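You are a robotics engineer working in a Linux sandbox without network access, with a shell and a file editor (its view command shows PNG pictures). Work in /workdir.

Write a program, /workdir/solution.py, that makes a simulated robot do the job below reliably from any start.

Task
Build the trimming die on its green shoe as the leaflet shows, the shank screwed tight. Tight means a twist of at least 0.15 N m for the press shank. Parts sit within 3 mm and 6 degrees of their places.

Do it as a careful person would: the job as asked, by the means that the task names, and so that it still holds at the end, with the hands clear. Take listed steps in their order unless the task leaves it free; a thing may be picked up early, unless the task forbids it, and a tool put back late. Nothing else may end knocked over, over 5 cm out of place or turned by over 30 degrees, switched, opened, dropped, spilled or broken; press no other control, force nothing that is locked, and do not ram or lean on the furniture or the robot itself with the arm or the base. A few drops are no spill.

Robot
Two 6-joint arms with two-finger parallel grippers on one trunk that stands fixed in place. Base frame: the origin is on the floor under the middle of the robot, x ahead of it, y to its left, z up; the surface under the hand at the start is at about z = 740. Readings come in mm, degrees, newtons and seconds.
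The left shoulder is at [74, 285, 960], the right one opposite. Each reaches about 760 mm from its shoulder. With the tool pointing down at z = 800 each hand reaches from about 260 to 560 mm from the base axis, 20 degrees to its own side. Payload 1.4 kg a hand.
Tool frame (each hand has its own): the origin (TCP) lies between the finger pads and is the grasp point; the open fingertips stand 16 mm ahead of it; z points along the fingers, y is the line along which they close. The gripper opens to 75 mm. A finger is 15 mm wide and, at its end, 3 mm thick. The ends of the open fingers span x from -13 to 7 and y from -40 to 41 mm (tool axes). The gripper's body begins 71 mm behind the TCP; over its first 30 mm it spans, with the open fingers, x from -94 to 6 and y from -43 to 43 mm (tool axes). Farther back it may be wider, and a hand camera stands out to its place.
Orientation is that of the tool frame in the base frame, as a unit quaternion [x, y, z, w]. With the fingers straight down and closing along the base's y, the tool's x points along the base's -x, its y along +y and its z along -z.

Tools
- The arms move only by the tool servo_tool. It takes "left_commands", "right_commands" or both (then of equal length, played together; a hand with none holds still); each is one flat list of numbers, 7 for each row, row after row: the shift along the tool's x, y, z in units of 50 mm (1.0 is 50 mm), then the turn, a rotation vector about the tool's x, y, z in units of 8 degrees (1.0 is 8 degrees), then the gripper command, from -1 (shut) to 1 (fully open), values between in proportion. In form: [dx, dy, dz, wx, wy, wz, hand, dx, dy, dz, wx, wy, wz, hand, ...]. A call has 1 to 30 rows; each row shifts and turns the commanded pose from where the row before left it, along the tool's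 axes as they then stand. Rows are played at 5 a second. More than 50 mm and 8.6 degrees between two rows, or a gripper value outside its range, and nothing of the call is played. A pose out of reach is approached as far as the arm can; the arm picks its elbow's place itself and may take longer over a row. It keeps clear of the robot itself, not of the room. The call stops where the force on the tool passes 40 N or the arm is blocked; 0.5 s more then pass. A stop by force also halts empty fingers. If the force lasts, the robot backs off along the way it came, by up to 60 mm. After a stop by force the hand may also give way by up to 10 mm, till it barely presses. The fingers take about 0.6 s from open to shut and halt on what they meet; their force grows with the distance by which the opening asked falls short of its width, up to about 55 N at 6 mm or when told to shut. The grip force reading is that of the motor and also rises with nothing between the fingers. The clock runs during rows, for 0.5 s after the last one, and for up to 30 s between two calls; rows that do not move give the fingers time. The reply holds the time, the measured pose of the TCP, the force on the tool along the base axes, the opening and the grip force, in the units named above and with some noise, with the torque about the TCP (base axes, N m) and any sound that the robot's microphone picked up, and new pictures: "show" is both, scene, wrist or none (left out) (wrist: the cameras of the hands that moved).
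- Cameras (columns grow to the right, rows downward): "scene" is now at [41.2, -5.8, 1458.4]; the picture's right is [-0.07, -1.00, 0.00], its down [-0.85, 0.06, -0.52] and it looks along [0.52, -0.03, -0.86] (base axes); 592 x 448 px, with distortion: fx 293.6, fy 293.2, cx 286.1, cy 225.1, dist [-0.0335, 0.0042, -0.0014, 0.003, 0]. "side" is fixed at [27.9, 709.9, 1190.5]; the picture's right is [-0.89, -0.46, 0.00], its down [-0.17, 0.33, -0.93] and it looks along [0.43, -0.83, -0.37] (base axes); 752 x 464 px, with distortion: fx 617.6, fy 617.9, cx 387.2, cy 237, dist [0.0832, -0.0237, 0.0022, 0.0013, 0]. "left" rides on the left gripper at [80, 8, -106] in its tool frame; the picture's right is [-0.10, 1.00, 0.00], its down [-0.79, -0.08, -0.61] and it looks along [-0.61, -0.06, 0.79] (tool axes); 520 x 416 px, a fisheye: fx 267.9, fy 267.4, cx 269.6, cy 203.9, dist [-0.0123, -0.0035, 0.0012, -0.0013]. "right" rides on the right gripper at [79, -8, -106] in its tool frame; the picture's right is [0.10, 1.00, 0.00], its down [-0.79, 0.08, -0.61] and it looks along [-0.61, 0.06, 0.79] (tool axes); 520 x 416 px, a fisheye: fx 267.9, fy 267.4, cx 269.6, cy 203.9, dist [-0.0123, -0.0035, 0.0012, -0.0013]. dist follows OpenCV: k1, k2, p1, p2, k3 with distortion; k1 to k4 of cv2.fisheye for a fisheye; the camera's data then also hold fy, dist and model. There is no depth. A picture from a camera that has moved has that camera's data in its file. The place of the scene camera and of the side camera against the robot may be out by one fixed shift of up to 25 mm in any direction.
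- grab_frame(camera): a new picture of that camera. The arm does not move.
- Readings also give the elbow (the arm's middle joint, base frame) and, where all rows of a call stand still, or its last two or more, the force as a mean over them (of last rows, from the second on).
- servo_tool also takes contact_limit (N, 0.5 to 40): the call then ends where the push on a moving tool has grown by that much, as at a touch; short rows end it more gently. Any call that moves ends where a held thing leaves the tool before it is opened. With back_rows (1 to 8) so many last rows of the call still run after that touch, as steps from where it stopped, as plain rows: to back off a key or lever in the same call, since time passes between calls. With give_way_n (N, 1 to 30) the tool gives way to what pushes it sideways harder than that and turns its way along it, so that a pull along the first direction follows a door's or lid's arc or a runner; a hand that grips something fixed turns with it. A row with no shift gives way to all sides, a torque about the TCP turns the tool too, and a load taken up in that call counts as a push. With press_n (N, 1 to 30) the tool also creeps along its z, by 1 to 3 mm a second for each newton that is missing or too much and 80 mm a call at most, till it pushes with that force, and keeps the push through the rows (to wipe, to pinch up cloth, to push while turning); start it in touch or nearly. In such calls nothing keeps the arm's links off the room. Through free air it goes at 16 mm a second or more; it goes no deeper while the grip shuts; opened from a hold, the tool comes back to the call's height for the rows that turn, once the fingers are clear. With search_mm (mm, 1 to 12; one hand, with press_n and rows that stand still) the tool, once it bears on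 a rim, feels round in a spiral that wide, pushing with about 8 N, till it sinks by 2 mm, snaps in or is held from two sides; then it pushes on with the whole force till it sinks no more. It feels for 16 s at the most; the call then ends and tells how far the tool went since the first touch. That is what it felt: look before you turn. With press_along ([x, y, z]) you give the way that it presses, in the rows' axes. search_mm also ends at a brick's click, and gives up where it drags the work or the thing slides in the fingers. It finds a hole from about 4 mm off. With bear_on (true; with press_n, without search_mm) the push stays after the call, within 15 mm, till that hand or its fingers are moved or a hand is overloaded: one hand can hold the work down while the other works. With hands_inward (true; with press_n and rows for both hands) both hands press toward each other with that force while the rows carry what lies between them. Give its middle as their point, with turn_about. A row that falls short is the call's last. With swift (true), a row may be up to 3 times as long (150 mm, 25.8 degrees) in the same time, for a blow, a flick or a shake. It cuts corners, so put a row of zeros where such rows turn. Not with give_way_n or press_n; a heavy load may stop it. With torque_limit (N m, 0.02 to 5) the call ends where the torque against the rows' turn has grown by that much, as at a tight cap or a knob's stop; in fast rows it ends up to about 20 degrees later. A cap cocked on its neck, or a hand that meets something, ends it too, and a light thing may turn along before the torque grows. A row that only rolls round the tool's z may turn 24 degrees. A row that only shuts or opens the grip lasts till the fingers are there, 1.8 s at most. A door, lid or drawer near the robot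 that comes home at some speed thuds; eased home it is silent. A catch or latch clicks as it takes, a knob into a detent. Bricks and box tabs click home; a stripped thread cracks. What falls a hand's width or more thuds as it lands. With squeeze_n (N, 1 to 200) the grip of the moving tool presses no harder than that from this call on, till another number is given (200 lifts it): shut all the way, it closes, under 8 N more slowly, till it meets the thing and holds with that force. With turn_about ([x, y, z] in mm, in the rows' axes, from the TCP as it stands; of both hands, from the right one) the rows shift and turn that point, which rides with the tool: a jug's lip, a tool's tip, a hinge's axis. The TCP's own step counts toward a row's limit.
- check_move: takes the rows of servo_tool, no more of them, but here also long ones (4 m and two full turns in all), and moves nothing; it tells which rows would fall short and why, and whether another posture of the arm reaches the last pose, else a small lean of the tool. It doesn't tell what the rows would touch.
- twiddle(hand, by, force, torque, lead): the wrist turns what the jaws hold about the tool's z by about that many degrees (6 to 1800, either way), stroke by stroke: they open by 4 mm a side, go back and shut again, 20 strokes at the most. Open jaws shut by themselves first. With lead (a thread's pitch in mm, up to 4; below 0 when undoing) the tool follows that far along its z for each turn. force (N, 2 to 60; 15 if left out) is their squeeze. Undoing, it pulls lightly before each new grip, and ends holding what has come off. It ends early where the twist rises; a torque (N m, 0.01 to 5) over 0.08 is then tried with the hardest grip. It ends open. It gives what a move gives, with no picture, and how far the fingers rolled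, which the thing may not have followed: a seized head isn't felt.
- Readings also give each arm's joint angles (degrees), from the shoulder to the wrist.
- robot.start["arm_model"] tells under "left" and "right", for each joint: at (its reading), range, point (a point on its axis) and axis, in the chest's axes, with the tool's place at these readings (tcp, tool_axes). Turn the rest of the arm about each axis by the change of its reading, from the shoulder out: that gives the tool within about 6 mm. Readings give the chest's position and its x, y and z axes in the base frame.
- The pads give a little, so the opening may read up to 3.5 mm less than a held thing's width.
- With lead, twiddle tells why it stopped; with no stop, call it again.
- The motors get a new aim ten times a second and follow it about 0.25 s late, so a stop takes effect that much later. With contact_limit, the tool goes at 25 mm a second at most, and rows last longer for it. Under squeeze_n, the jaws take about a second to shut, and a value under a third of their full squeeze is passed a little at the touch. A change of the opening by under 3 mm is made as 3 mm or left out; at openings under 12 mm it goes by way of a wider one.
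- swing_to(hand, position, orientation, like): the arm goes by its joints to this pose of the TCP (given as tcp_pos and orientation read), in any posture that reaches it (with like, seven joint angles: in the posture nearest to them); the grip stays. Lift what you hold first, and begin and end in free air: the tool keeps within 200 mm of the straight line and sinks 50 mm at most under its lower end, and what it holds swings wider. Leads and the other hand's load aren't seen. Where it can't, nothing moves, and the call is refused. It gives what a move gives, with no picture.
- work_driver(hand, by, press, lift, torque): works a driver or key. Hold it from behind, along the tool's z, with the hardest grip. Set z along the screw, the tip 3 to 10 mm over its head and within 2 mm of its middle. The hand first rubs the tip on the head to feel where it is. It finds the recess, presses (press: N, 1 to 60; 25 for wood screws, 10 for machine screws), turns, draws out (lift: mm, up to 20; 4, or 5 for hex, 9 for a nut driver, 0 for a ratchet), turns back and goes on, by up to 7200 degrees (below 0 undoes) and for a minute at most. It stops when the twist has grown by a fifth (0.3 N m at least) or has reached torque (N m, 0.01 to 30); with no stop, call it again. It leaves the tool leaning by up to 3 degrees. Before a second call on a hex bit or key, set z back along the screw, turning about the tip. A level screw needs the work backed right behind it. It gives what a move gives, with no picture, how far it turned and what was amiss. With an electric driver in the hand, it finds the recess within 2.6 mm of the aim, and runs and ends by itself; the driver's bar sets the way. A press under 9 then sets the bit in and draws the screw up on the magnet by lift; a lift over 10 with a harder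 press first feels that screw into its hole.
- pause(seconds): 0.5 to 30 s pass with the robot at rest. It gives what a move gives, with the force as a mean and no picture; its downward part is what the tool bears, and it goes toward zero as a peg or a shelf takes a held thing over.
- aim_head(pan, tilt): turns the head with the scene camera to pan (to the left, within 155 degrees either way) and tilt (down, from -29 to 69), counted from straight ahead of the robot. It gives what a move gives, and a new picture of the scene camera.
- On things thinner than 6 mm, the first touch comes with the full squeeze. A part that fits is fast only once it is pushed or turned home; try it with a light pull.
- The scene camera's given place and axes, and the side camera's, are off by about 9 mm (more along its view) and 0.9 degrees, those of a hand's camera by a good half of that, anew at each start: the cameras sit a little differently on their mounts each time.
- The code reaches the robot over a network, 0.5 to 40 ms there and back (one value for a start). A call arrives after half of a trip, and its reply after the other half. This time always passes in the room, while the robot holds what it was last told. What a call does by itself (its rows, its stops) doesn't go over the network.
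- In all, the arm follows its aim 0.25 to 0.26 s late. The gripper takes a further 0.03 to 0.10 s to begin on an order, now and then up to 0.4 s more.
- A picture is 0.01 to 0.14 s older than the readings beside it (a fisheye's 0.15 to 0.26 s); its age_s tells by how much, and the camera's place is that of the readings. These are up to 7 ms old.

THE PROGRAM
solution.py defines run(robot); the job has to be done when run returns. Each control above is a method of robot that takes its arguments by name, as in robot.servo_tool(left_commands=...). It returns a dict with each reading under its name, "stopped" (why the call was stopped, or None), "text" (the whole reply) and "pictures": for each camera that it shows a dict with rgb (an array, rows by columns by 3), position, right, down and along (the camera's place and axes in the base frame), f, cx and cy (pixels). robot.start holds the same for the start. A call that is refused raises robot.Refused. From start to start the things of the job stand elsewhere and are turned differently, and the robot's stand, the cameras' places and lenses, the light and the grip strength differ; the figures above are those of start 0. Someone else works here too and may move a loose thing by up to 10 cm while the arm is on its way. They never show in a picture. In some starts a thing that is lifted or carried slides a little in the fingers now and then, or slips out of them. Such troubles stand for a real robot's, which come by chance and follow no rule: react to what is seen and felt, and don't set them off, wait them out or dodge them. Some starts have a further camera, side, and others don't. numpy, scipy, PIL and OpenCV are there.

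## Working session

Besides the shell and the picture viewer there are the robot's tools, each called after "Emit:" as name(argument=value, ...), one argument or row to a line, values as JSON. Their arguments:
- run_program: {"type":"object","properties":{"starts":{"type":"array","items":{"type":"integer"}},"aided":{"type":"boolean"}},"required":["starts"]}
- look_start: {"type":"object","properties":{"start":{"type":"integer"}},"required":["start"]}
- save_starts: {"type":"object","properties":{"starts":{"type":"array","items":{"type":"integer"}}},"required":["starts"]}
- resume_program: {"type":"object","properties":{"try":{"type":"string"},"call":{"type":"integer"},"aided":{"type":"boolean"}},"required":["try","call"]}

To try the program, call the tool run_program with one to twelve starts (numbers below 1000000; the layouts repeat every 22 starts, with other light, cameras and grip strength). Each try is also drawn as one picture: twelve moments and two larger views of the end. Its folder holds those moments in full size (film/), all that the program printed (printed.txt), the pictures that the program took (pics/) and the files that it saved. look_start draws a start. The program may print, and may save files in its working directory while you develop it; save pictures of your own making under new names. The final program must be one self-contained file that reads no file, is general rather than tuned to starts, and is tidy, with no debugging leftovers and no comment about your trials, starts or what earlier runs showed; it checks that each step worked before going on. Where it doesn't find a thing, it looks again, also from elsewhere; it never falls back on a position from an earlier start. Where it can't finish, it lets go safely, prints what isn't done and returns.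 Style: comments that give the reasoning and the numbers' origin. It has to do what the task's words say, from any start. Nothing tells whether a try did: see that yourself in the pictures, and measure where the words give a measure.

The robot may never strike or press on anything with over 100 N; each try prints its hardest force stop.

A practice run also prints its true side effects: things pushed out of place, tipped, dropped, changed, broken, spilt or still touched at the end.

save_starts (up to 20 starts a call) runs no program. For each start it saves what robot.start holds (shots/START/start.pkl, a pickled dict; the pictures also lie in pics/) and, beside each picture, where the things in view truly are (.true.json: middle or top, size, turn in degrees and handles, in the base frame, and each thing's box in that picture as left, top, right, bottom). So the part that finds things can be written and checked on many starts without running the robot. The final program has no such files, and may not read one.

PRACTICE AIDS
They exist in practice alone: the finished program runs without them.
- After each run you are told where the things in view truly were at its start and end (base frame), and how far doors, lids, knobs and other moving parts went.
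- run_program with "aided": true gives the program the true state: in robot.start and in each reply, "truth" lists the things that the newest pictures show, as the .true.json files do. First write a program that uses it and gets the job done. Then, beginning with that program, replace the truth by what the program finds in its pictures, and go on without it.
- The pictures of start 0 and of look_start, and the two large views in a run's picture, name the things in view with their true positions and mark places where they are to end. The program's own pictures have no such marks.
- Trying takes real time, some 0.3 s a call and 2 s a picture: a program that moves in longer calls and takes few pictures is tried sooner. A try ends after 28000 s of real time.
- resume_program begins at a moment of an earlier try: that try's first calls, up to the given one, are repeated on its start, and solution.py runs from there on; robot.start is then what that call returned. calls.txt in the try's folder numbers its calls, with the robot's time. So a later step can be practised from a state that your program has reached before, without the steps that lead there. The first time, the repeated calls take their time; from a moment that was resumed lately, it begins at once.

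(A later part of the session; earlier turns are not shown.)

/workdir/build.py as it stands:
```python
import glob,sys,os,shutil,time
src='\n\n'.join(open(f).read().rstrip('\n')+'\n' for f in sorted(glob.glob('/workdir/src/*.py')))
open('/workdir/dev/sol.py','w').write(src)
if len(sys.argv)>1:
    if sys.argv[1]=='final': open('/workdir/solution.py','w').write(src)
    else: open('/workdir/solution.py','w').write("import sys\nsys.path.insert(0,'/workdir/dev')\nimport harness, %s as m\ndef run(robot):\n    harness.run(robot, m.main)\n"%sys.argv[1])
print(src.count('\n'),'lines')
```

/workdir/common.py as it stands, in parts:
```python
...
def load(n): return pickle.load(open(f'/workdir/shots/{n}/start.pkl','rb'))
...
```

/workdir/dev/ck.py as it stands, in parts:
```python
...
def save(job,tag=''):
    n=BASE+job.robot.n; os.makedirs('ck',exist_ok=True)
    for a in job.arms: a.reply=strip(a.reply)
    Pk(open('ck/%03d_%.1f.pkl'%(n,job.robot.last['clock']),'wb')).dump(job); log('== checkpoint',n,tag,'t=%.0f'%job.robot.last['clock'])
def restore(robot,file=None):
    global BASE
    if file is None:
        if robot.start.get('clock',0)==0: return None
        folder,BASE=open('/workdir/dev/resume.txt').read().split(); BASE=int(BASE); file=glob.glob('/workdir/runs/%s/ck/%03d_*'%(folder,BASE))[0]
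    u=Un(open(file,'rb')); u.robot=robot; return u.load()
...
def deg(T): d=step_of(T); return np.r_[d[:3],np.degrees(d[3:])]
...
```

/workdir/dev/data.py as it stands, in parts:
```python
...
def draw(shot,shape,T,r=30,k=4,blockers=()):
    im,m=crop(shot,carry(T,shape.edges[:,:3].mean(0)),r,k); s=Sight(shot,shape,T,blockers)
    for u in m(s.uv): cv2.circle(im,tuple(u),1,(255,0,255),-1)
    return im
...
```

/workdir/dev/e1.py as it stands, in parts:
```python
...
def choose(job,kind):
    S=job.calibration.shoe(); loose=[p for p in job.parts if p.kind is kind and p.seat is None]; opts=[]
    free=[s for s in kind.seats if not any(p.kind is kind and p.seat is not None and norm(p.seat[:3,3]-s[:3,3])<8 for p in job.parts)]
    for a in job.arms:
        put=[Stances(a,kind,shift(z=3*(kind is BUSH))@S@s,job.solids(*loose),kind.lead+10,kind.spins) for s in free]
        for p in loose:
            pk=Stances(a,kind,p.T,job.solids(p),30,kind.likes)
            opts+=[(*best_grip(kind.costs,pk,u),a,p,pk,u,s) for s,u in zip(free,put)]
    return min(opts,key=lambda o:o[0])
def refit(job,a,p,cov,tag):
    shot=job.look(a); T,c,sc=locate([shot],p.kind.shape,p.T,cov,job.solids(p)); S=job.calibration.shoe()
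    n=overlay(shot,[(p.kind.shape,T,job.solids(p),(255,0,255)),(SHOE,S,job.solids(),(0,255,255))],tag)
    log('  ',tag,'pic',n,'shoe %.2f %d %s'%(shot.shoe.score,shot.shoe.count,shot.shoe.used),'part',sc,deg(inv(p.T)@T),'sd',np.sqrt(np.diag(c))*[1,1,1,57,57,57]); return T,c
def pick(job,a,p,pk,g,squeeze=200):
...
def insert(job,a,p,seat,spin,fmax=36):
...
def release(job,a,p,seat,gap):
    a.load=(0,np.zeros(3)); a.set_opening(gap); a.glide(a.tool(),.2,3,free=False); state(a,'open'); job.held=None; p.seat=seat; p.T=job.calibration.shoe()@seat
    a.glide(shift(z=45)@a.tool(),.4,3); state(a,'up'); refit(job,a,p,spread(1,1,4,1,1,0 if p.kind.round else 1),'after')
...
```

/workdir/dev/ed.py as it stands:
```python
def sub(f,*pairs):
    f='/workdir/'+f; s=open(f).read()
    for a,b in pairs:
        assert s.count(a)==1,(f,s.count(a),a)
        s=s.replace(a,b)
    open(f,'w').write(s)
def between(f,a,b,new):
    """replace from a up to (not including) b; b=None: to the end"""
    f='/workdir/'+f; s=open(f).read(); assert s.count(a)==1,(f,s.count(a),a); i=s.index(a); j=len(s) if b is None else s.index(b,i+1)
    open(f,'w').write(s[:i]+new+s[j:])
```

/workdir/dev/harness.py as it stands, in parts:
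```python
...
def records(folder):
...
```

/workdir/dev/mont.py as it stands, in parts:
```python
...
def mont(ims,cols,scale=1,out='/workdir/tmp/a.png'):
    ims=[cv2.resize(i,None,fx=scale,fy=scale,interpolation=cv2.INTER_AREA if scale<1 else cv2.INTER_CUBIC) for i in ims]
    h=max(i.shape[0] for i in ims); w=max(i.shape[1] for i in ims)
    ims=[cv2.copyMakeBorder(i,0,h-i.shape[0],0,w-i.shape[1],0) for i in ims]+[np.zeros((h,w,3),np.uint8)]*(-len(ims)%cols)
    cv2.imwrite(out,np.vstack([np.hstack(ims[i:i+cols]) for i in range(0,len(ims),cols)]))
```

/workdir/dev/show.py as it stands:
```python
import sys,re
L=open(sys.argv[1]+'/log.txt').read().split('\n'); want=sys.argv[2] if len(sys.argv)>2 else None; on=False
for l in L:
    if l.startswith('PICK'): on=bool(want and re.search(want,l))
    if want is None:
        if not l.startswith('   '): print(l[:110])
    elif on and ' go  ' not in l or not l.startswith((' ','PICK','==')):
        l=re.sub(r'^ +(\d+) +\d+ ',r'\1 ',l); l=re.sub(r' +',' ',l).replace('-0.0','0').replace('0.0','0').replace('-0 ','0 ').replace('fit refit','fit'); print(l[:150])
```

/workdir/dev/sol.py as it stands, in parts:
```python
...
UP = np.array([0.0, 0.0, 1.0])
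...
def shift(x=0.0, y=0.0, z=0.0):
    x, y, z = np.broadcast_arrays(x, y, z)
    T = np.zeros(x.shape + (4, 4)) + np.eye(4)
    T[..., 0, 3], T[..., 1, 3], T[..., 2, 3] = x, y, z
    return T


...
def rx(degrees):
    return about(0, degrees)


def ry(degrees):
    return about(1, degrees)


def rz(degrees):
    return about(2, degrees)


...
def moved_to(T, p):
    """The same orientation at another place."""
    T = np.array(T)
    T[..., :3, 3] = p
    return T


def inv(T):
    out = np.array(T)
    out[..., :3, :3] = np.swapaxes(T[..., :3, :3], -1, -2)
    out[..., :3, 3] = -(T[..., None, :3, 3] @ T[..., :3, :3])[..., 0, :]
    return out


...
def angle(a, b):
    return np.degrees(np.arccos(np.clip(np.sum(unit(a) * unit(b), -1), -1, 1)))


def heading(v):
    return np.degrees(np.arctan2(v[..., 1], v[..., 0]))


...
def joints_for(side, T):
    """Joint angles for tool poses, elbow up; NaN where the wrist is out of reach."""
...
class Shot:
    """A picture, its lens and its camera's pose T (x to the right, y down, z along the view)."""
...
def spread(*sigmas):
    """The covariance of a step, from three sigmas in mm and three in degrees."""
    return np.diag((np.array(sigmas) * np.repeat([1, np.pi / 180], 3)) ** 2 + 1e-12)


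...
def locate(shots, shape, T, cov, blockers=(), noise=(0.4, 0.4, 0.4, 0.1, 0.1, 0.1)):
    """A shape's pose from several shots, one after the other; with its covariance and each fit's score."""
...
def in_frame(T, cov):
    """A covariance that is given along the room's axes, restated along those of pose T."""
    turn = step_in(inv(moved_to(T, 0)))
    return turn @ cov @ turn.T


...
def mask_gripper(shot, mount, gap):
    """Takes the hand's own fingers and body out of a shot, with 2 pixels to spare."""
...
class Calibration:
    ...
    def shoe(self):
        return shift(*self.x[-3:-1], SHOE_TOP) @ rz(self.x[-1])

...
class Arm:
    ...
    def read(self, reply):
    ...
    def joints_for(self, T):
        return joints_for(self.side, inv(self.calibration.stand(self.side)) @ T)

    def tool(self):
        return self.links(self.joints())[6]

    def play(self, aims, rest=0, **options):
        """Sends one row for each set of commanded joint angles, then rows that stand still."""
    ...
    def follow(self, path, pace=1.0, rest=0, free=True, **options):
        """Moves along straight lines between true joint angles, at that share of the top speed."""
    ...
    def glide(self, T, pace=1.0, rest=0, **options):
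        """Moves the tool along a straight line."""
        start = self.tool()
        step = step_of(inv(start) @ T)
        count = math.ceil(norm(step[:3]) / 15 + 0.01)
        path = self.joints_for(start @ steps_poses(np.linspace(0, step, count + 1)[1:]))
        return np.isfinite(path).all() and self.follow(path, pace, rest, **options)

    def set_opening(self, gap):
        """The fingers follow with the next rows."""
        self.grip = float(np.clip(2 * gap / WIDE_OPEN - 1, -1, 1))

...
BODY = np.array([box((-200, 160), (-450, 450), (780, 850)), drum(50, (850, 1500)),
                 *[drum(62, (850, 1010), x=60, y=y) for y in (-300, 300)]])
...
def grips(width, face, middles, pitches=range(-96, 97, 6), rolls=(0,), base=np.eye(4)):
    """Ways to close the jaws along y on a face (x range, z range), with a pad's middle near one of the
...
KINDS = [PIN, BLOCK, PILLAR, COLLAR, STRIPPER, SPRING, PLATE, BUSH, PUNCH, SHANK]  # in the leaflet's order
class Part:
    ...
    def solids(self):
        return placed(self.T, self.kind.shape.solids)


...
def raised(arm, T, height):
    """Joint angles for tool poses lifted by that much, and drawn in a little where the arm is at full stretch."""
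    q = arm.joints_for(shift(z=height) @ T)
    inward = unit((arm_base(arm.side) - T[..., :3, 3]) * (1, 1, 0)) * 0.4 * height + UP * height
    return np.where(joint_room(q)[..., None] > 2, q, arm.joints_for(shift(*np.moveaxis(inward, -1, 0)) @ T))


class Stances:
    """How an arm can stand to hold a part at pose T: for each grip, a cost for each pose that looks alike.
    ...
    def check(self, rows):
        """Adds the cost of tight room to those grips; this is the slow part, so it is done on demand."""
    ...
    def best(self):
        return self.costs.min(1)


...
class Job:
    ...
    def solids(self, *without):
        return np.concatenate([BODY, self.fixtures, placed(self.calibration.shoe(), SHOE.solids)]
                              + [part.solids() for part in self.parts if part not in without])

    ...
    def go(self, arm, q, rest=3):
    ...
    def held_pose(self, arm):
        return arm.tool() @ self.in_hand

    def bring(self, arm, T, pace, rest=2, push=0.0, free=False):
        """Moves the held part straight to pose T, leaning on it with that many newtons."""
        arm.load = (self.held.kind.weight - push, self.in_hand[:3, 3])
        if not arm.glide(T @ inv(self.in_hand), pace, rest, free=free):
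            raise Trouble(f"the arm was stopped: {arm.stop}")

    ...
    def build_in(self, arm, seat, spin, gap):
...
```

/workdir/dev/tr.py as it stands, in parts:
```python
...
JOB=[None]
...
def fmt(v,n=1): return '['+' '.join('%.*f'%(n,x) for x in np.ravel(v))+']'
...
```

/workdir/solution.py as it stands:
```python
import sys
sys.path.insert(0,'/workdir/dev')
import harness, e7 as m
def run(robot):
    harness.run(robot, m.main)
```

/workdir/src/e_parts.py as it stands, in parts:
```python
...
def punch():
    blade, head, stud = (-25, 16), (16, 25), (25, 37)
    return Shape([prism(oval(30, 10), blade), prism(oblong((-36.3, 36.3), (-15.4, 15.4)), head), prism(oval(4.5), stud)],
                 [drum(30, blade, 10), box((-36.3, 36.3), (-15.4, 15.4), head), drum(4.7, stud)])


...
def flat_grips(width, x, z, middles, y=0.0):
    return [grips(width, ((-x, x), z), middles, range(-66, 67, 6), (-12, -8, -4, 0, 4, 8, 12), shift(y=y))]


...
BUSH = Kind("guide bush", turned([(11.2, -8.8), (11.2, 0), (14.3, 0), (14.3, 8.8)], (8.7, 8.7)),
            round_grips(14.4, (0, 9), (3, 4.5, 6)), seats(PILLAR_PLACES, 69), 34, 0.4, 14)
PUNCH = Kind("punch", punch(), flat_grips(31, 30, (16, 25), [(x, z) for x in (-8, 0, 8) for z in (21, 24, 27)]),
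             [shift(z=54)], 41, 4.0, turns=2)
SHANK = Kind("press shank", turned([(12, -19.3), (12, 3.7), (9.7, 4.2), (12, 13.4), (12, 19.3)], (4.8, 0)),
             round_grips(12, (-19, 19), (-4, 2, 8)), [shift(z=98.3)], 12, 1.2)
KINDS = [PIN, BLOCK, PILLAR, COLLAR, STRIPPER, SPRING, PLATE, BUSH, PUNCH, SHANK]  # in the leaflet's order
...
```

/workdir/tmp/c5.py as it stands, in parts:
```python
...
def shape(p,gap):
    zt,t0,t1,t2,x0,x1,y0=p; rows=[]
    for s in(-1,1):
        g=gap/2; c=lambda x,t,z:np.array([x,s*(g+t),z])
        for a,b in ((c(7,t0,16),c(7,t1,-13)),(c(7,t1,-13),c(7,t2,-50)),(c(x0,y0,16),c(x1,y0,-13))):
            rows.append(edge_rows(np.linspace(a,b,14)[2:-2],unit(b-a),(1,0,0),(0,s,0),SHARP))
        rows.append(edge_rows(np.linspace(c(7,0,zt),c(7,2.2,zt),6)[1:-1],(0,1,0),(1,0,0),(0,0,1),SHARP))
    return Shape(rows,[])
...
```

View /workdir/tmp/a.png

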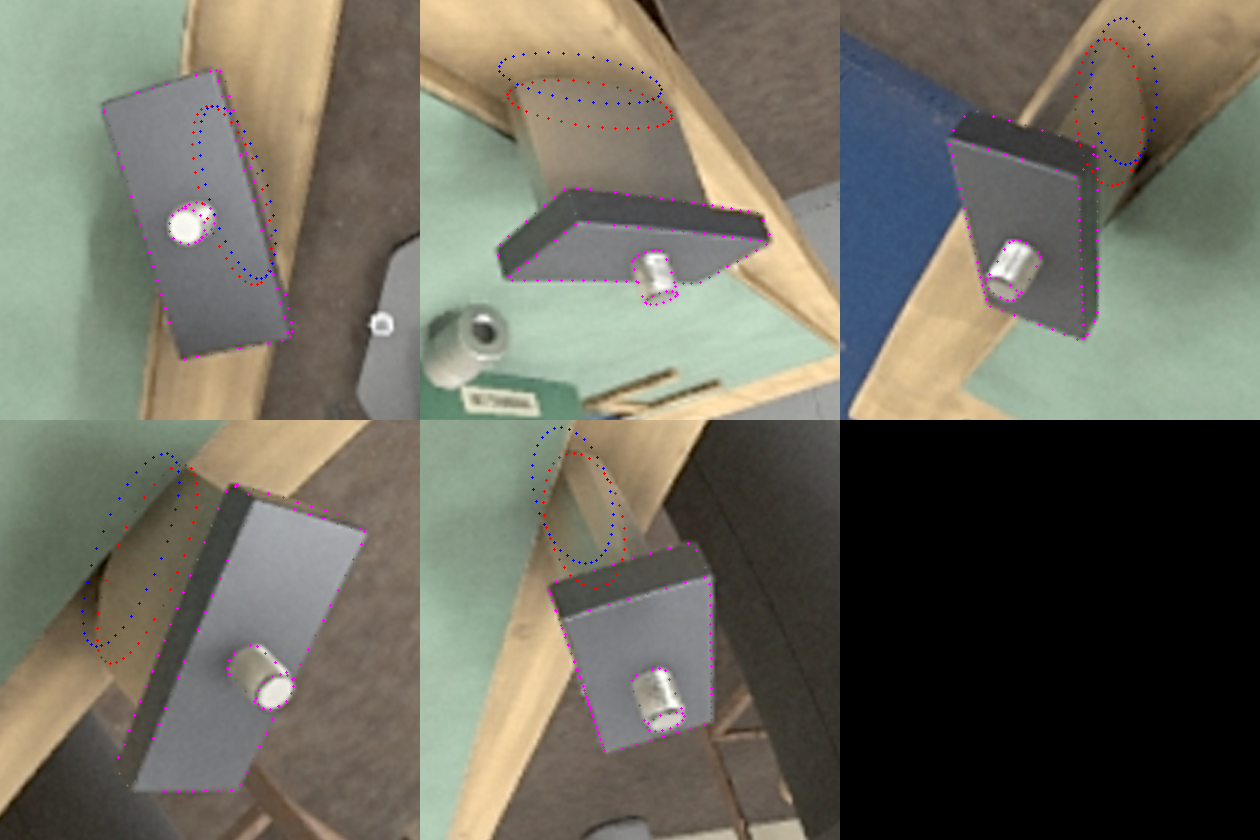

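```bash
cd /workdir && python3 - <<'E'
import sys; sys.path.insert(0,'dev'); from ed import *
sub('src/e_parts.py',("(-25, 16), (16, 25), (25, 37)","(-27, 17.5), (17.5, 27), (27, 39)"),
("flat_grips(31, 30, (16, 25), [(x, z) for x in (-8, 0, 8) for z in (21, 24, 27)])","flat_grips(31, 30, (18, 27), [(x, z) for x in (-8, 0, 8) for z in (21, 24)])"),
("[shift(z=54)], 41, 4.0","[shift(z=52.5)], 44.5, 4.9"),("shift(z=98.3)","shift(z=98.8)"))
sub('dev/e1.py',("(kind is BUSH)","(kind in (BUSH,PUNCH))"))
E
python3 build.py; cat > tmp/t.py <<'E'
import sys; sys.path[:0]=['/workdir/dev']
from data import *
D=pickle.load(open('runs/022_start1/close.pkl','rb')); S=[]
for d in D:
    s=Shot(d['pic'],d['T']); mask_gripper(s,d['mount'],75); S.append(s)
P=[S[i] for i in (4,0,1,2,5)]; best=[]
for yaw in range(0,180,20):
    T,c,sc=locate(P,PUNCH.shape,shift(315.7,-231.9,767)@rz(yaw),spread(1,1,1,1,1,10)); best.append((np.nanmean(sc),yaw,T))
sc,_,TP=max(best,key=lambda b:b[0]); print(sc,TP[:3,3],heading(TP[:3,0]))
P=[S[i] for i in (8,6,7,9,10,11)]; best=[]
for yaw in range(0,360,15):
    T=shift(*D[6]['target'])@rz(yaw)@ry(90); T,c,sc=locate(P,SHANK.shape,T,in_frame(T,spread(4,4,.7,1,1,8))); best.append((np.nanmean(sc),yaw,T,sc))
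best.sort(key=lambda b:-b[0])
for b in best[:6]: print('%.2f'%b[0],b[3],b[2][:3,3],b[2][:3,2])
T=best[0][2]; mont([draw(s,SHANK.shape,T,45,4) for s in P],3); pickle.dump((TP,T),open('tmp/ps1.pkl','wb'))
E
python3 tmp/t.py
```

```text
1351 lines
0.6037584618538383 [ 315.46 -231.69  766.85] 115.80016868869335
0.38 [0.32 0.44 0.38 0.43 0.31 0.41] [ 431.1  -139.22  765.42] [0.86 0.51 0.01]
0.30 [0.32 0.34 0.24 0.27 0.37 0.28] [ 430.86 -140.11  764.72] [ 0.9   0.44 -0.05]
0.30 [0.3  0.33 0.24 0.26 0.36 0.28] [ 430.91 -140.06  764.83] [ 0.9   0.43 -0.04]
0.21 [0.25 0.2  0.22 0.15 0.25 0.18] [ 429.85 -138.73  764.77] [0.94 0.35 0.  ]
0.21 [0.23 0.13 0.31 0.23 0.18 0.17] [ 432.73 -142.61  765.46] [ 0.78  0.62 -0.01]
0.18 [0.21 0.25 0.17 0.14 0.18 0.16] [ 430.64 -139.81  764.69] [-0.7  -0.71 -0.02]
```

View /workdir/tmp/a.png

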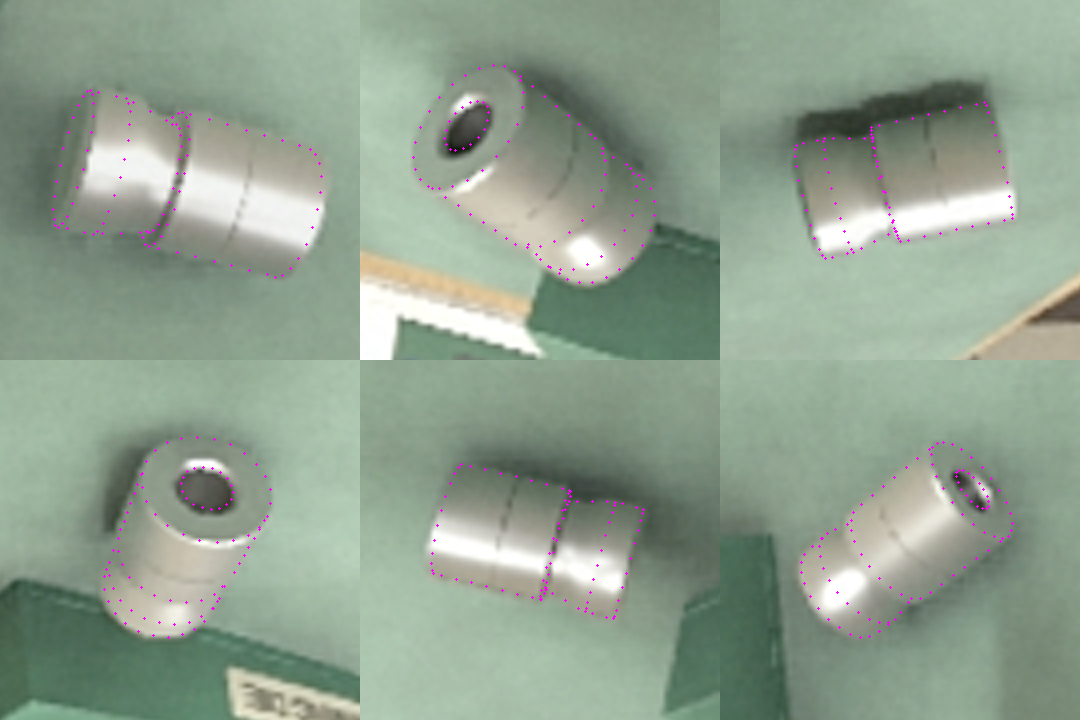

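```bash
cd /workdir
cat > dev/e8.py <<'E'
from tr import *
from e1 import choose
def main(robot):
    job=restore(robot); JOB[0]=job; TP,TS=pickle.load(open('/workdir/tmp/ps1.pkl','rb'))
    job.parts+=[Part(PUNCH,TP),Part(SHANK,TS)]
    for kind in KINDS[8:]:
            c,g,a,p,pk,put,seat=choose(job,kind)
            if g is None: log('no way for',kind.name); return
            G=kind.grips[g]; log('PICK',kind.name,a.name,'at',fmt(p.T[:3,3]),'grip',fmt(G[:3,3]),'pitch %.0f'%angle(G[:3,2],-UP),'cost %.1f'%c,'q',fmt(pk.q[g,pk.costs[g].argmin()],0),fmt(put.q[g,put.costs[g].argmin()],0))
            job.pick(a,p,pk,g); log('      in hand',fmt(deg(G@job.in_hand)))
            if kind is PUNCH: job.build_in(a,seat,kind.spins[put.costs[g].argmin()],pk.gaps[g])
            else: log(put.costs[g])
            job.g=g; job.a=a; save(job,kind.name)
E
python3 build.py e8
```

```text
1351 lines
```

Emit:
resume_program(
  try="021_start1",
  call=401,
)

```text
start 1: the program ran to its end; ended at 736 s after 8 calls; force stops 0; side effects: none; picture: runs/023_start1/film.png
truly, at the start (base frame, mm): die shoe middle [529.0, -39.0, 768.0], turned 91.0 degrees; dowel pin middle [358.0, -352.0, 774.0], turned 149.0 degrees; dowel pin middle [589.0, -200.0, 774.0], turned -72.0 degrees; dowel pin middle [575.0, -443.0, 774.0], turned 74.0 degrees; dowel pin middle [350.0, -439.0, 774.0], turned 168.0 degrees; die block middle [328.0, 238.0, 761.0], turned 77.0 degrees; guide pillar middle [576.0, -288.0, 819.0], turned -88.0 degrees; stop collar middle [344.0, -396.0, 764.0], turned 174.0 degrees; die spring middle [311.0, -74.0, 754.0], turned 71.0 degrees; guide bush middle [340.0, -131.0, 761.0], turned 88.0 degrees; die block middle [321.0, 93.0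, 761.0], turned 152.0 degrees; guide pillar middle [580.0, -388.0, 819.0], turned -88.0 degrees; stop collar middle [408.0, -227.0, 764.0], turned -58.0 degrees; die spring middle [440.0, -273.0, 766.0], turned 7.0 degrees; guide bush middle [322.0, -478.0, 749.0], turned -11.0 degrees; stripper plate middle [448.0, 183.0, 764.0], turned -88.0 degrees
truly, at the end (base frame, mm): die shoe middle [530.0, -39.0, 768.0], turned 91.0 degrees; die block middle [510.0, -40.0, 793.0], turned -89.0 degrees; guide pillar middle [530.0, -116.0, 817.0], turned -89.0 degrees; stop collar middle [529.0, -115.0, 796.0], turned -176.0 degrees; die spring middle [529.0, 37.0, 830.0], turned -165.0 degrees; guide bush middle [529.0, -116.0, 853.0], turned 136.0 degrees; die block middle [549.0, -39.0, 793.0], turned 91.0 degrees; guide pillar middle [529.0, 37.0, 817.0], turned -26.0 degrees; stop collar middle [528.0, 37.0, 796.0], turned -105.0 degrees; die spring middle [529.0, -116.0, 830.0], turned 2.0 degrees; guide bush middle [529.0, 37.0, 853.0], turned 0.0 degrees; stripper plate middle [529.0, -40.0, 812.0], turned -89.0 degrees; punch plate middle [536.0, 189.0, 765.0], turned -88.0 degrees; trimming punch middle [381.0, -120.0, 784.0], turned 3.0 degrees; press shank middle [432.0, -140.0, 765.0], turned -59.0 degrees; trimming die board middle [463.0, -77.0, 746.0], turned -88.0 degrees
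ind.spins[put.costs[g].argmin()],pk.gaps[g])
                      ~~~~~~~~~~~~^^^^^^^^^^^^^^^^^^^^^^^^^^^^^^^^^^^^^^^^^^^^^^^^^^^^^
  File "/workdir/dev/sol.py", line 1343, in build_in
    self.go(arm, raised(arm, shift(z=kind.lead + 8) @ goal() @ inv(self.in_hand), 14))
    ~~~~~~~^^^^^^^^^^^^^^^^^^^^^^^^^^^^^^^^^^^^^^^^^^^^^^^^^^^^^^^^^^^^^^^^^^^^^^^^^^^
  File "/workdir/dev/sol.py", line 1200, in go
    raise Trouble(f"the arm was stopped: {arm.stop}")
sol.Trouble: the arm was stopped: stopped in row 24 (right hand): the held thing left the tool; the commanded pose is now the measured one

calls 8 clock 736.2 cpu 1
```

```bash
cd /workdir && python3 dev/show.py runs/023_start1 'punch|shank' | head -70
```

```text
PICK punch right at [315.5 -231.7 766.8] grip [4.9 0 35.0] pitch 24 cost 4.0 q [41 22 133 32 112 -73] [19 53 60 59 67 110]
 fit ['punch'] pic 1 shoe 0.88 108 True score [0.63] moved [0.1 -0.1 0.1 0 0.1 -0.7] at [-190.4 215.4 -17.0]
404 r pick at [-184.5 215.4 40] miss [1.5 -1.9 0.1 -0.4 -0.4 -0.2] load 0 F [0 1 1] gap 43.7 
405 r pick at [-186.1 217.1 17.4] miss [-0.1 -0.2 -0.5 0 -0.1 -0.3] load 0 F [-1 0 0] gap 43.7 
407 r pick at [-191.3 214.8 27.9] miss [-1.2 0.1 -0.1 0 0 -0.2] load 5 F [-1 0 -8] gap 31.7 
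 in hand [-0.4 0 0.5 0 0 0]
Traceback (most recent call last):
 File "/workdir/dev/harness.py", line 54, in run
 try: main(r)
 ~~~~^^^
 File "/workdir/dev/e8.py", line 11, in main
 if kind is PUNCH: job.build_in(a,seat,kind.spins[put.costs[g].argmin()],pk.gaps[g])
 ~~~~~~~~~~~~^^^^^^^^^^^^^^^^^^^^^^^^^^^^^^^^^^^^^^^^^^^^^^^^^^^^^
 File "/workdir/dev/sol.py", line 1343, in build_in
 self.go(arm, raised(arm, shift(z=kind.lead + 8) @ goal() @ inv(self.in_hand), 14))
 ~~~~~~~^^^^^^^^^^^^^^^^^^^^^^^^^^^^^^^^^^^^^^^^^^^^^^^^^^^^^^^^^^^^^^^^^^^^^^^^^^^
 File "/workdir/dev/sol.py", line 1200, in go
 raise Trouble(f"the arm was stopped: {arm.stop}")
sol.Trouble: the arm was stopped: stopped in row 24 (right hand): the held thing left the tool; the commanded pose is now the measured one
```

```bash
cd /workdir && ls runs/023_start1 runs/023_start1/film; python3 - <<'E'
import sys; sys.path[:0]=['/workdir/dev']
from harness import *; from mont import mont
L=records('runs/023_start1')
print([l for l in L[-2][2]['text'].split('\n') if not l.startswith('left')]); print(len(L[-2][1]['right_commands'])//7)
mont([cv2.imread(f) for f in sorted(glob.glob('runs/023_start1/film/*'))[-6:]],3,.72)
E
```

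```text
runs/023_start1:
calls.txt
film
film.png
log.pkl
log.txt
ov
pics
printed.txt
solution.py

runs/023_start1/film:
00_717s.png
01_717s.png
02_717s.png
03_717s.png
04_717s.png
05_717s.png
06_736s.png
07_736s.png
08_736s.png
09_736s.png
10_736s.png
11_736s.png
['clock: 734.6', 'right_tcp_pos: [369.1, -108.3, 924.1]', 'right_orientation: [-0.004, 0.999, 0.041, 0.024]', 'right_ft_force: [0.2, 0.4, 0.7]', 'right_torque: [0.01, -0.03, 0.01]', 'right_finger_gap: 0.0', 'right_finger_force: 40.7', 'right_joint angles: [27.3, 25.2, 0.0, 86.1, 64.0, 87.0, 27.0]', 'right_elbow: [177.9, -239.1, 1199.0]', "right joints allow a turn about the tool's z of: [90.0, -150.0]", 'chest position: [0.1, -0.2, 960.0]', 'chest axes: [[1.0, 0.0, 0.0], [0.0, 1.0, 0.0], [0.0, 0.0, 1.0]]', 'head pan, tilt: [-9.1, 59.8]', 'stopped in row 24 (right hand): the held thing left the tool; the commanded pose is now the measured one']
30
```

View /workdir/tmp/a.png

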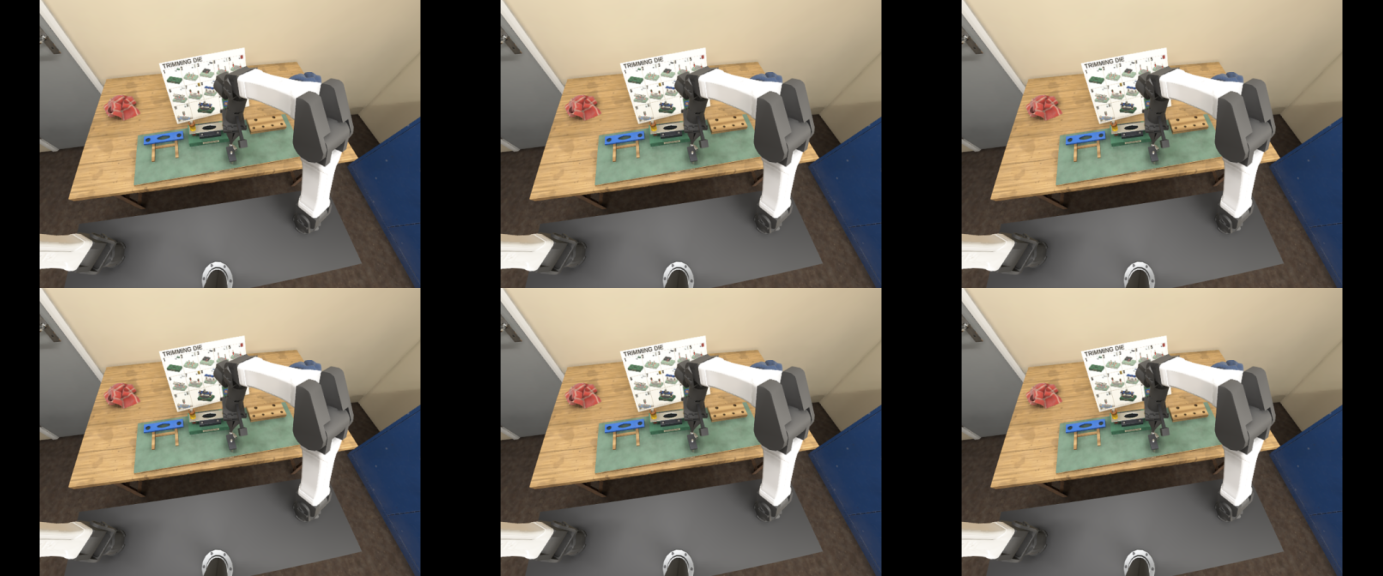

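```bash
cd /workdir && python3 - <<'E'
import sys; sys.path[:0]=['/workdir/dev']
from harness import *; from mont import mont
F=['runs/020_start1/ov/004.jpg','runs/020_start1/ov/005.jpg','runs/020_start1/ov/006.jpg','runs/021_start1/ov/002.jpg','runs/021_start1/ov/003.jpg','runs/023_start1/ov/001.jpg']
mont([cv2.imread(f) for f in F],3,.42)
E
sed -n '318,326p;344,348p' runs/021_start1/calls.txt | tr '\n' ';'; echo; sed -n '318,326p;344,348p' runs/020_start1/calls.txt| tr '\n' ';'
```

```text
318 571.6 s servo_tool;319 571.6 s grab_frame;320 575.5 s servo_tool;321 582.2 s servo_tool;322 583.3 s servo_tool;323 583.3 s grab_frame;324 584.9 s servo_tool;325 586.9 s servo_tool;326 588.6 s servo_tool;344 619.7 s servo_tool;345 621.6 s servo_tool;346 623.4 s servo_tool;347 625.5 s servo_tool;348 629.4 s servo_tool;
318 571.6 s servo_tool;319 571.6 s grab_frame;320 575.5 s servo_tool;321 582.2 s servo_tool;322 583.3 s servo_tool;323 583.3 s grab_frame;324 584.9 s servo_tool;325 586.9 s servo_tool;326 588.6 s servo_tool;344 619.7 s servo_tool;345 621.6 s servo_tool;346 623.4 s servo_tool;347 625.7 s servo_tool;348 629.7 s servo_tool;
```

View /workdir/tmp/a.png

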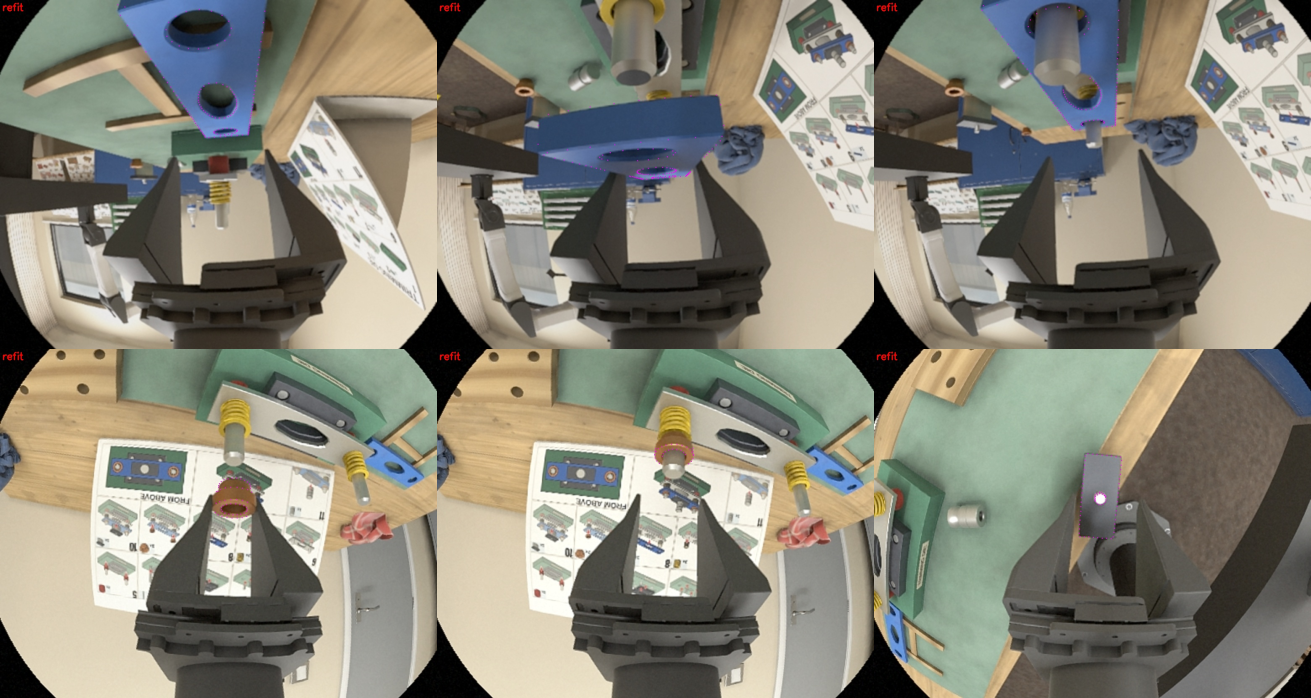

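```bash
cd /workdir && cat > dev/e9.py <<'E'
from tr import *
from e1 import choose
def main(robot):
    job=restore(robot); JOB[0]=job; TP,TS=pickle.load(open('/workdir/tmp/ps1.pkl','rb'))
    job.parts+=[Part(PUNCH,TP),Part(SHANK,TS)]; kind=PUNCH
    c,g,a,p,pk,put,seat=choose(job,kind); log('PICK punch')
    job.pick(a,p,pk,g); H=job.in_hand; T0=a.tool()
    def see(tag):
        T,s=job.refit(a,p,spread(2,2,2,3,3,3)); log('      >>',tag,a.reply['clock'],fmt(deg(inv(a.tool())@T@inv(H))),a.gap,a.reply['right_finger_force'])
    for i in range(3): see('still'); a.read(robot.pause(seconds=5))
    a.glide(shift(30,0,40)@a.tool(),.7,2); see('moved')
    T1=a.tool()
    for r in (rz(40),rz(-40),rx(20),ry(20),np.eye(4)):
        if not a.glide(moved_to(r@T1,T1[:3,3]),.7,2): return
        see('turned')
E
python3 build.py e9
```

```text
1351 lines
```

Emit:
resume_program(
  try="021_start1",
  call=401,
)

```text
start 1: the program ran to its end; ended at 751 s after 16 calls; force stops 0; side effects: die punch is still touched; picture: runs/024_start1/film.png
truly, at the start (base frame, mm): die shoe middle [529.0, -39.0, 768.0], turned 91.0 degrees; dowel pin middle [358.0, -352.0, 774.0], turned 149.0 degrees; dowel pin middle [589.0, -200.0, 774.0], turned -72.0 degrees; dowel pin middle [575.0, -443.0, 774.0], turned 74.0 degrees; dowel pin middle [350.0, -439.0, 774.0], turned 168.0 degrees; die block middle [328.0, 238.0, 761.0], turned 77.0 degrees; guide pillar middle [576.0, -288.0, 819.0], turned -88.0 degrees; stop collar middle [344.0, -396.0, 764.0], turned 174.0 degrees; die spring middle [311.0, -74.0, 754.0], turned 71.0 degrees; guide bush middle [340.0, -131.0, 761.0], turned 88.0 degrees; die block middle [321.0, 93.0, 761.0], turned 152.0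 degrees; guide pillar middle [580.0, -388.0, 819.0], turned -88.0 degrees; stop collar middle [408.0, -227.0, 764.0], turned -58.0 degrees; die spring middle [440.0, -273.0, 766.0], turned 7.0 degrees; guide bush middle [322.0, -478.0, 749.0], turned -11.0 degrees; stripper plate middle [448.0, 183.0, 764.0], turned -88.0 degrees
truly, at the end (base frame, mm): die shoe middle [530.0, -39.0, 768.0], turned 91.0 degrees; dowel pin middle [505.0, -78.0, 778.0], turned -135.0 degrees; dowel pin middle [504.0, -2.0, 778.0], turned -105.0 degrees; die block middle [510.0, -40.0, 793.0], turned -89.0 degrees; guide pillar middle [530.0, -116.0, 817.0], turned -89.0 degrees; stop collar middle [529.0, -115.0, 796.0], turned -176.0 degrees; die spring middle [529.0, 37.0, 830.0], turned -165.0 degrees; guide bush middle [529.0, -116.0, 853.0], turned 136.0 degrees; die block middle [549.0, -39.0, 793.0], turned 91.0 degrees; guide pillar middle [529.0, 37.0, 817.0], turned -26.0 degrees; stop collar middle [528.0, 37.0, 796.0], turned -105.0 degrees; die spring middle [529.0, -116.0, 830.0], turned 2.0 degrees; guide bush middle [529.0, 37.0, 853.0], turned 0.0 degrees; stripper plate middle [529.0, -40.0, 812.0], turned -89.0 degrees; punch plate middle [536.0, 189.0, 765.0], turned -88.0 degrees; trimming punch middle [348.0, -230.0, 853.0], turned 147.0 degrees
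calls 16 clock 750.9 cpu 1
```

```bash
cd /workdir && grep ">>\|STOP" runs/024_start1/log.txt | cut -c1-200; python3 - <<'E'
import sys; sys.path[:0]=['/workdir/dev']
from harness import *; from mont import mont
F=sorted(glob.glob('runs/024_start1/ov/*'))
mont([cv2.imread(f)[150:650,270:770] for f in [F[1],F[3],F[-2],F[-1]]],4,.6)
E
```

```text
      >> still 728.9 [1.0 0.3 -1.0 0.9 -0.2 0.0] 31.8 59.7
      >> still 734.5 [1.0 0.3 -1.0 0.9 -0.4 0.1] 31.8 60.0
      >> still 740.1 [1.0 0.3 -1.0 0.9 -0.4 0.1] 31.8 59.9
      >> moved 747.2 [1.0 0.4 -0.9 -0.5 -0.4 -1.2] 31.8 60.2
    417   751 r          at [-188.5 183.4 64.5] miss [-0.6 1.9 -2.3 1.2 -0.3 -8.6] load 5 F [2 1 -5] gap 31.8 STOP out of reach
```

View /workdir/tmp/a.png

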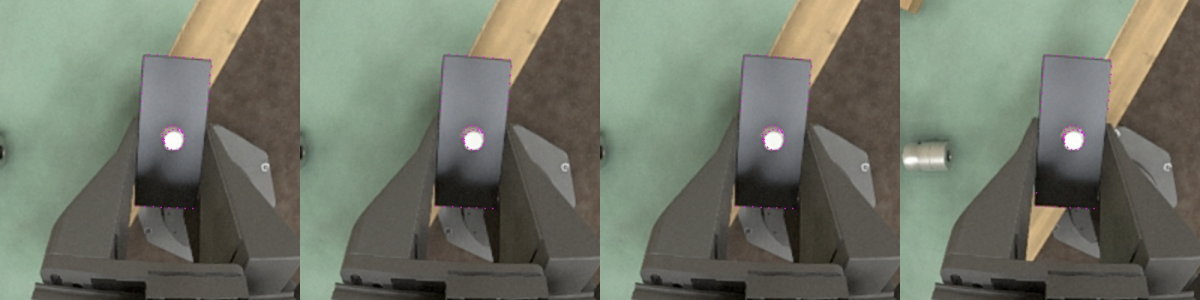

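```bash
cd /workdir
cat > dev/e8.py <<'E'
from tr import *
from e1 import choose
def runs(costs):
    ok=np.isfinite(np.c_[costs,costs]); n=np.zeros(ok.shape,int)
    for k in range(ok.shape[1]): n[:,k]=ok[:,k]*(1+n[:,k-1]*(k>0))
    return n.max(1),n.argmax(1)
def screw(job,a,g,seat):
    p=job.held; S=lambda:job.calibration.shoe()@seat
    u=Stances(a,SHANK,S(),job.solids(p),25,SHANK.spins); u.check(np.arange(len(SHANK.grips))); n,last=runs(u.costs)
    log('strokes',n[g],'best',n.max(),fmt(SHANK.grips[n.argmax()][:3,3]),angle(SHANK.grips[n.argmax()][:3,2],-UP))
    hi,span=last[g]*15,(n[g]-1)*15
    job.go(a,raised(a,shift(z=20)@S()@rz(hi)@inv(job.in_hand),14)); job.refit(a,p,spread(1,1,1,1,1,1))
    job.bring(a,shift(z=20)@S()@rz(hi),.25,2,free=True); job.bring(a,shift(z=11)@S()@rz(hi),.1); job.bring(a,shift(z=10)@S()@rz(hi),.1,push=3); job.bring(a,shift(z=9)@S()@rz(hi),.1,push=6)
    z=(job.held_pose(a)-S())[2,3]; G=inv(job.in_hand); g2=(n-SHANK.costs/3).argmax()
    for i in range(22):
        if i:
            a.load=(0,np.zeros(3)); job.held=None; p.T=shift(z=z)@S(); a.set_opening(36); a.glide(a.tool(),.2,3,free=False)
            if i==1:
                a.glide(shift(z=35)@a.tool(),.4,2); G=SHANK.grips[g2]; hi,span=last[g2]*15,(n[g2]-1)*15; job.go(a,raised(a,p.T@rz(hi)@G,30)); job.refit(a,p,spread(1,1,3,3,3,0)); a.glide(p.T@rz(hi)@G,.2,2)
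            else: a.follow(a.joints_for(p.T@rz(np.linspace(hi-span,hi,12))@G),1,2)
            job.refit(a,p,spread(1,1,3,2,2,0)); a.grip=-1; a.play([],5,squeeze_n=18); job.held=p; job.in_hand=inv(G); z=(job.held_pose(a)-S())[2,3]
        a.load=(1.2-3,job.in_hand[:3,3]); t=np.linspace(0,1,12)
        ok=a.follow(a.joints_for(shift(z=z-t*span/360*1.5)@S()@rz(hi-span*t)@G),.8,2,free=False)
        z1=(job.held_pose(a)-S())[2,3]; log('      >> stroke',i,span,'z %.1f -> %.1f'%(z,z1),'Tq',fmt(a.reply[a.name+'_torque'],2),'gap',a.gap,a.reply[a.name+'_finger_force'],[l for l in a.reply['text'].split('\n') if 'sound' in l or 'heard' in l]); z=z1
        if not ok: break
    job.release(a,40,50)
def main(robot):
    job=restore(robot); JOB[0]=job; TP,TS=pickle.load(open('/workdir/tmp/ps1.pkl','rb'))
    if not any(p.kind is PUNCH for p in job.parts): job.parts+=[Part(PUNCH,TP),Part(SHANK,TS)]
    for kind in KINDS:
        while any(p.kind is kind and p.seat is None for p in job.parts):
            c,g,a,p,pk,put,seat=choose(job,kind)
            if g is None: log('no way for',kind.name); return
            G=kind.grips[g]; log('PICK',kind.name,a.name,'at',fmt(p.T[:3,3]),'grip',fmt(G[:3,3]),'pitch %.0f'%angle(G[:3,2],-UP),'cost %.1f'%c,'q',fmt(pk.q[g,pk.costs[g].argmin()],0),fmt(put.q[g,put.costs[g].argmin()],0))
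            job.pick(a,p,pk,g); log('      in hand',fmt(deg(G@job.in_hand)))
            if kind is SHANK: return screw(job,a,g,seat)
            job.build_in(a,seat,kind.spins[put.costs[g].argmin()],pk.gaps[g]); save(job,kind.name)
E
python3 build.py e8; echo "018_start1 319" > dev/resume.txt
```

```text
1351 lines
```

Emit:
resume_program(
  try="018_start1",
  call=319,
)

```text
start 1: the program ran to its end; ended at 756 s after 101 calls; force stops 0; side effects: none; picture: runs/025_start1/film.png
truly, at the start (base frame, mm): die shoe middle [529.0, -39.0, 768.0], turned 91.0 degrees; dowel pin middle [358.0, -352.0, 774.0], turned 149.0 degrees; dowel pin middle [589.0, -200.0, 774.0], turned -72.0 degrees; dowel pin middle [575.0, -443.0, 774.0], turned 74.0 degrees; dowel pin middle [350.0, -439.0, 774.0], turned 168.0 degrees; die block middle [328.0, 238.0, 761.0], turned 77.0 degrees; guide pillar middle [576.0, -288.0, 819.0], turned -88.0 degrees; stop collar middle [344.0, -396.0, 764.0], turned 174.0 degrees; die spring middle [311.0, -74.0, 754.0], turned 71.0 degrees; guide bush middle [340.0, -131.0, 761.0], turned 88.0 degrees; die block middle [321.0, 93.0, 761.0], turned 152.0 degrees; guide pillar middle [580.0, -388.0, 819.0], turned -88.0 degrees; stop collar middle [408.0, -227.0, 764.0], turned -58.0 degrees; die spring middle [440.0, -273.0, 766.0], turned 7.0 degrees; guide bush middle [322.0, -478.0, 749.0], turned -11.0 degrees; stripper plate middle [448.0, 183.0, 764.0], turned -88.0 degrees
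truly, at the end (base frame, mm): die shoe middle [530.0, -39.0, 768.0], turned 91.0 degrees; dowel pin middle [504.0, -2.0, 778.0], turned -105.0 degrees; die block middle [510.0, -40.0, 793.0], turned -89.0 degrees; guide pillar middle [530.0, -115.0, 817.0], turned -89.0 degrees; stop collar middle [530.0, -115.0, 796.0], turned -176.0 degrees; die spring middle [528.0, 36.0, 830.0], turned -164.0 degrees; guide bush middle [530.0, -116.0, 855.0], turned 106.0 degrees; die block middle [549.0, -39.0, 793.0], turned 91.0 degrees; guide pillar middle [529.0, 37.0, 817.0], turned -26.0 degrees; stop collar middle [528.0, 37.0, 796.0], turned -105.0 degrees; die spring middle [530.0, -116.0, 830.0], turned 3.0 degrees; guide bush middle [529.0, 37.0, 856.0], turned 1.0 degrees; stripper plate middle [529.0, -40.0, 812.0], turned -89.0 degrees; punch plate middle [529.0, -39.0, 849.0], turned -89.0 degrees; trimming punch middle [529.0, -40.0, 844.0], turned -89.0 degrees; press shank middle [432.0, -140.0, 765.0], turned -60.0 degrees
calls 101 clock 756.0 cpu 3
```

```bash
cd /workdir && python3 dev/show.py runs/025_start1 'PICK punch right|PICK punch left|shank' | head -48
```

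```text
PICK punch right at [315.5 -231.7 766.8] grip [4.9 0 35.0] pitch 24 cost 4.0 q [41 22 133 32 112 -73] [19 53 60 59 67 110]
 fit ['punch'] pic 13 shoe 0.87 108 True score [0.68] moved [0 -0.2 -0.1 -0.2 -0.1 -0.6] at [-190.5 215.3 -17.2]
403 r pick at [-185.3 216.6 39.1] miss [0.9 -0.7 -0.6 -0.2 -0.2 -0.1] load 0 F [1 0 1] gap 43.7 
404 r pick at [-185.0 217.0 17.6] miss [1.2 -0.3 -0.2 -0.1 -0.1 0] load 0 F [1 0 1] gap 43.7 
406 r pick at [-191.1 214.9 27.9] miss [-1.0 0.5 0.1 -0.1 0.1 -0.2] load 5 F [-2 0 -7] gap 31.8 
 in hand [-0.9 0 0.4 0 0 0]
 fit ['punch'] pic 14 shoe 0.51 49 False score [0.71] moved [-0.2 0.1 0.3 -0.7 -0.3 0.2] at [-0.7 0.6 119.2]
410 r seek at [-1.2 1.6 102.7] miss [-1.2 1.6 -2.3 0.6 0.4 -0.1] load 5 F [4 1 -6] gap 31.8 
411 r seek at [-0.3 -1.3 96.9] miss [-0.3 -1.3 0.9 -0.1 0.2 -0.1] load 5 F [5 1 -4] gap 31.8 
412 r seek at [-0.5 0.7 89.8] miss [-0.5 0.7 -5.2 0.3 0.5 -0.1] load 2 F [5 1 -4] gap 31.8 
413 r lower at [-0.9 0.4 65.0] miss [-0.7 0.6 -2.8 0.3 0.5 0] load 4 F [0 0 -4] gap 31.8 
414 r lower at [0.1 0.6 54.5] miss [0.3 0.7 3.0 0.5 -0.4 0] load 4 F [4 1 0] gap 31.8 
415 r lower at [0.1 0.4 54.8] miss [0.3 0.6 3.3 0.3 -0.4 0.1] load 4 F [4 0 -4] gap 31.8 
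416 r lower at [0.5 0.5 54.6] miss [0.7 0.7 3.1 0.2 -0.3 0.1] load -1 F [0 0 6] gap 31.8 
417 r lower at [-0.3 0.3 54.9] miss [-0.1 0.4 0.3 -0.2 -0.3 0.1] load 4 F [-1 -1 -5] gap 31.8 
418 r release at [-5.3 -1.3 92.9] miss [0.6 -1.3 2.4 -0.9 -0.1 0.2] load 0 F [4 1 1] gap 42.9 
419 r release at [-5.7 -1.8 151.0] miss [-0.4 -0.6 3.6 -0.7 -0.1 0.1] load 0 F [0 0 -1] gap 42.9 
 fit ['punch'] pic 15 shoe 0.59 62 True score [0.74] moved [-0.7 0.9 2.1 0.2 0.5 0.1] at [-0.7 0.9 54.6]
== checkpoint 420 punch t=756
no way for press shank
```

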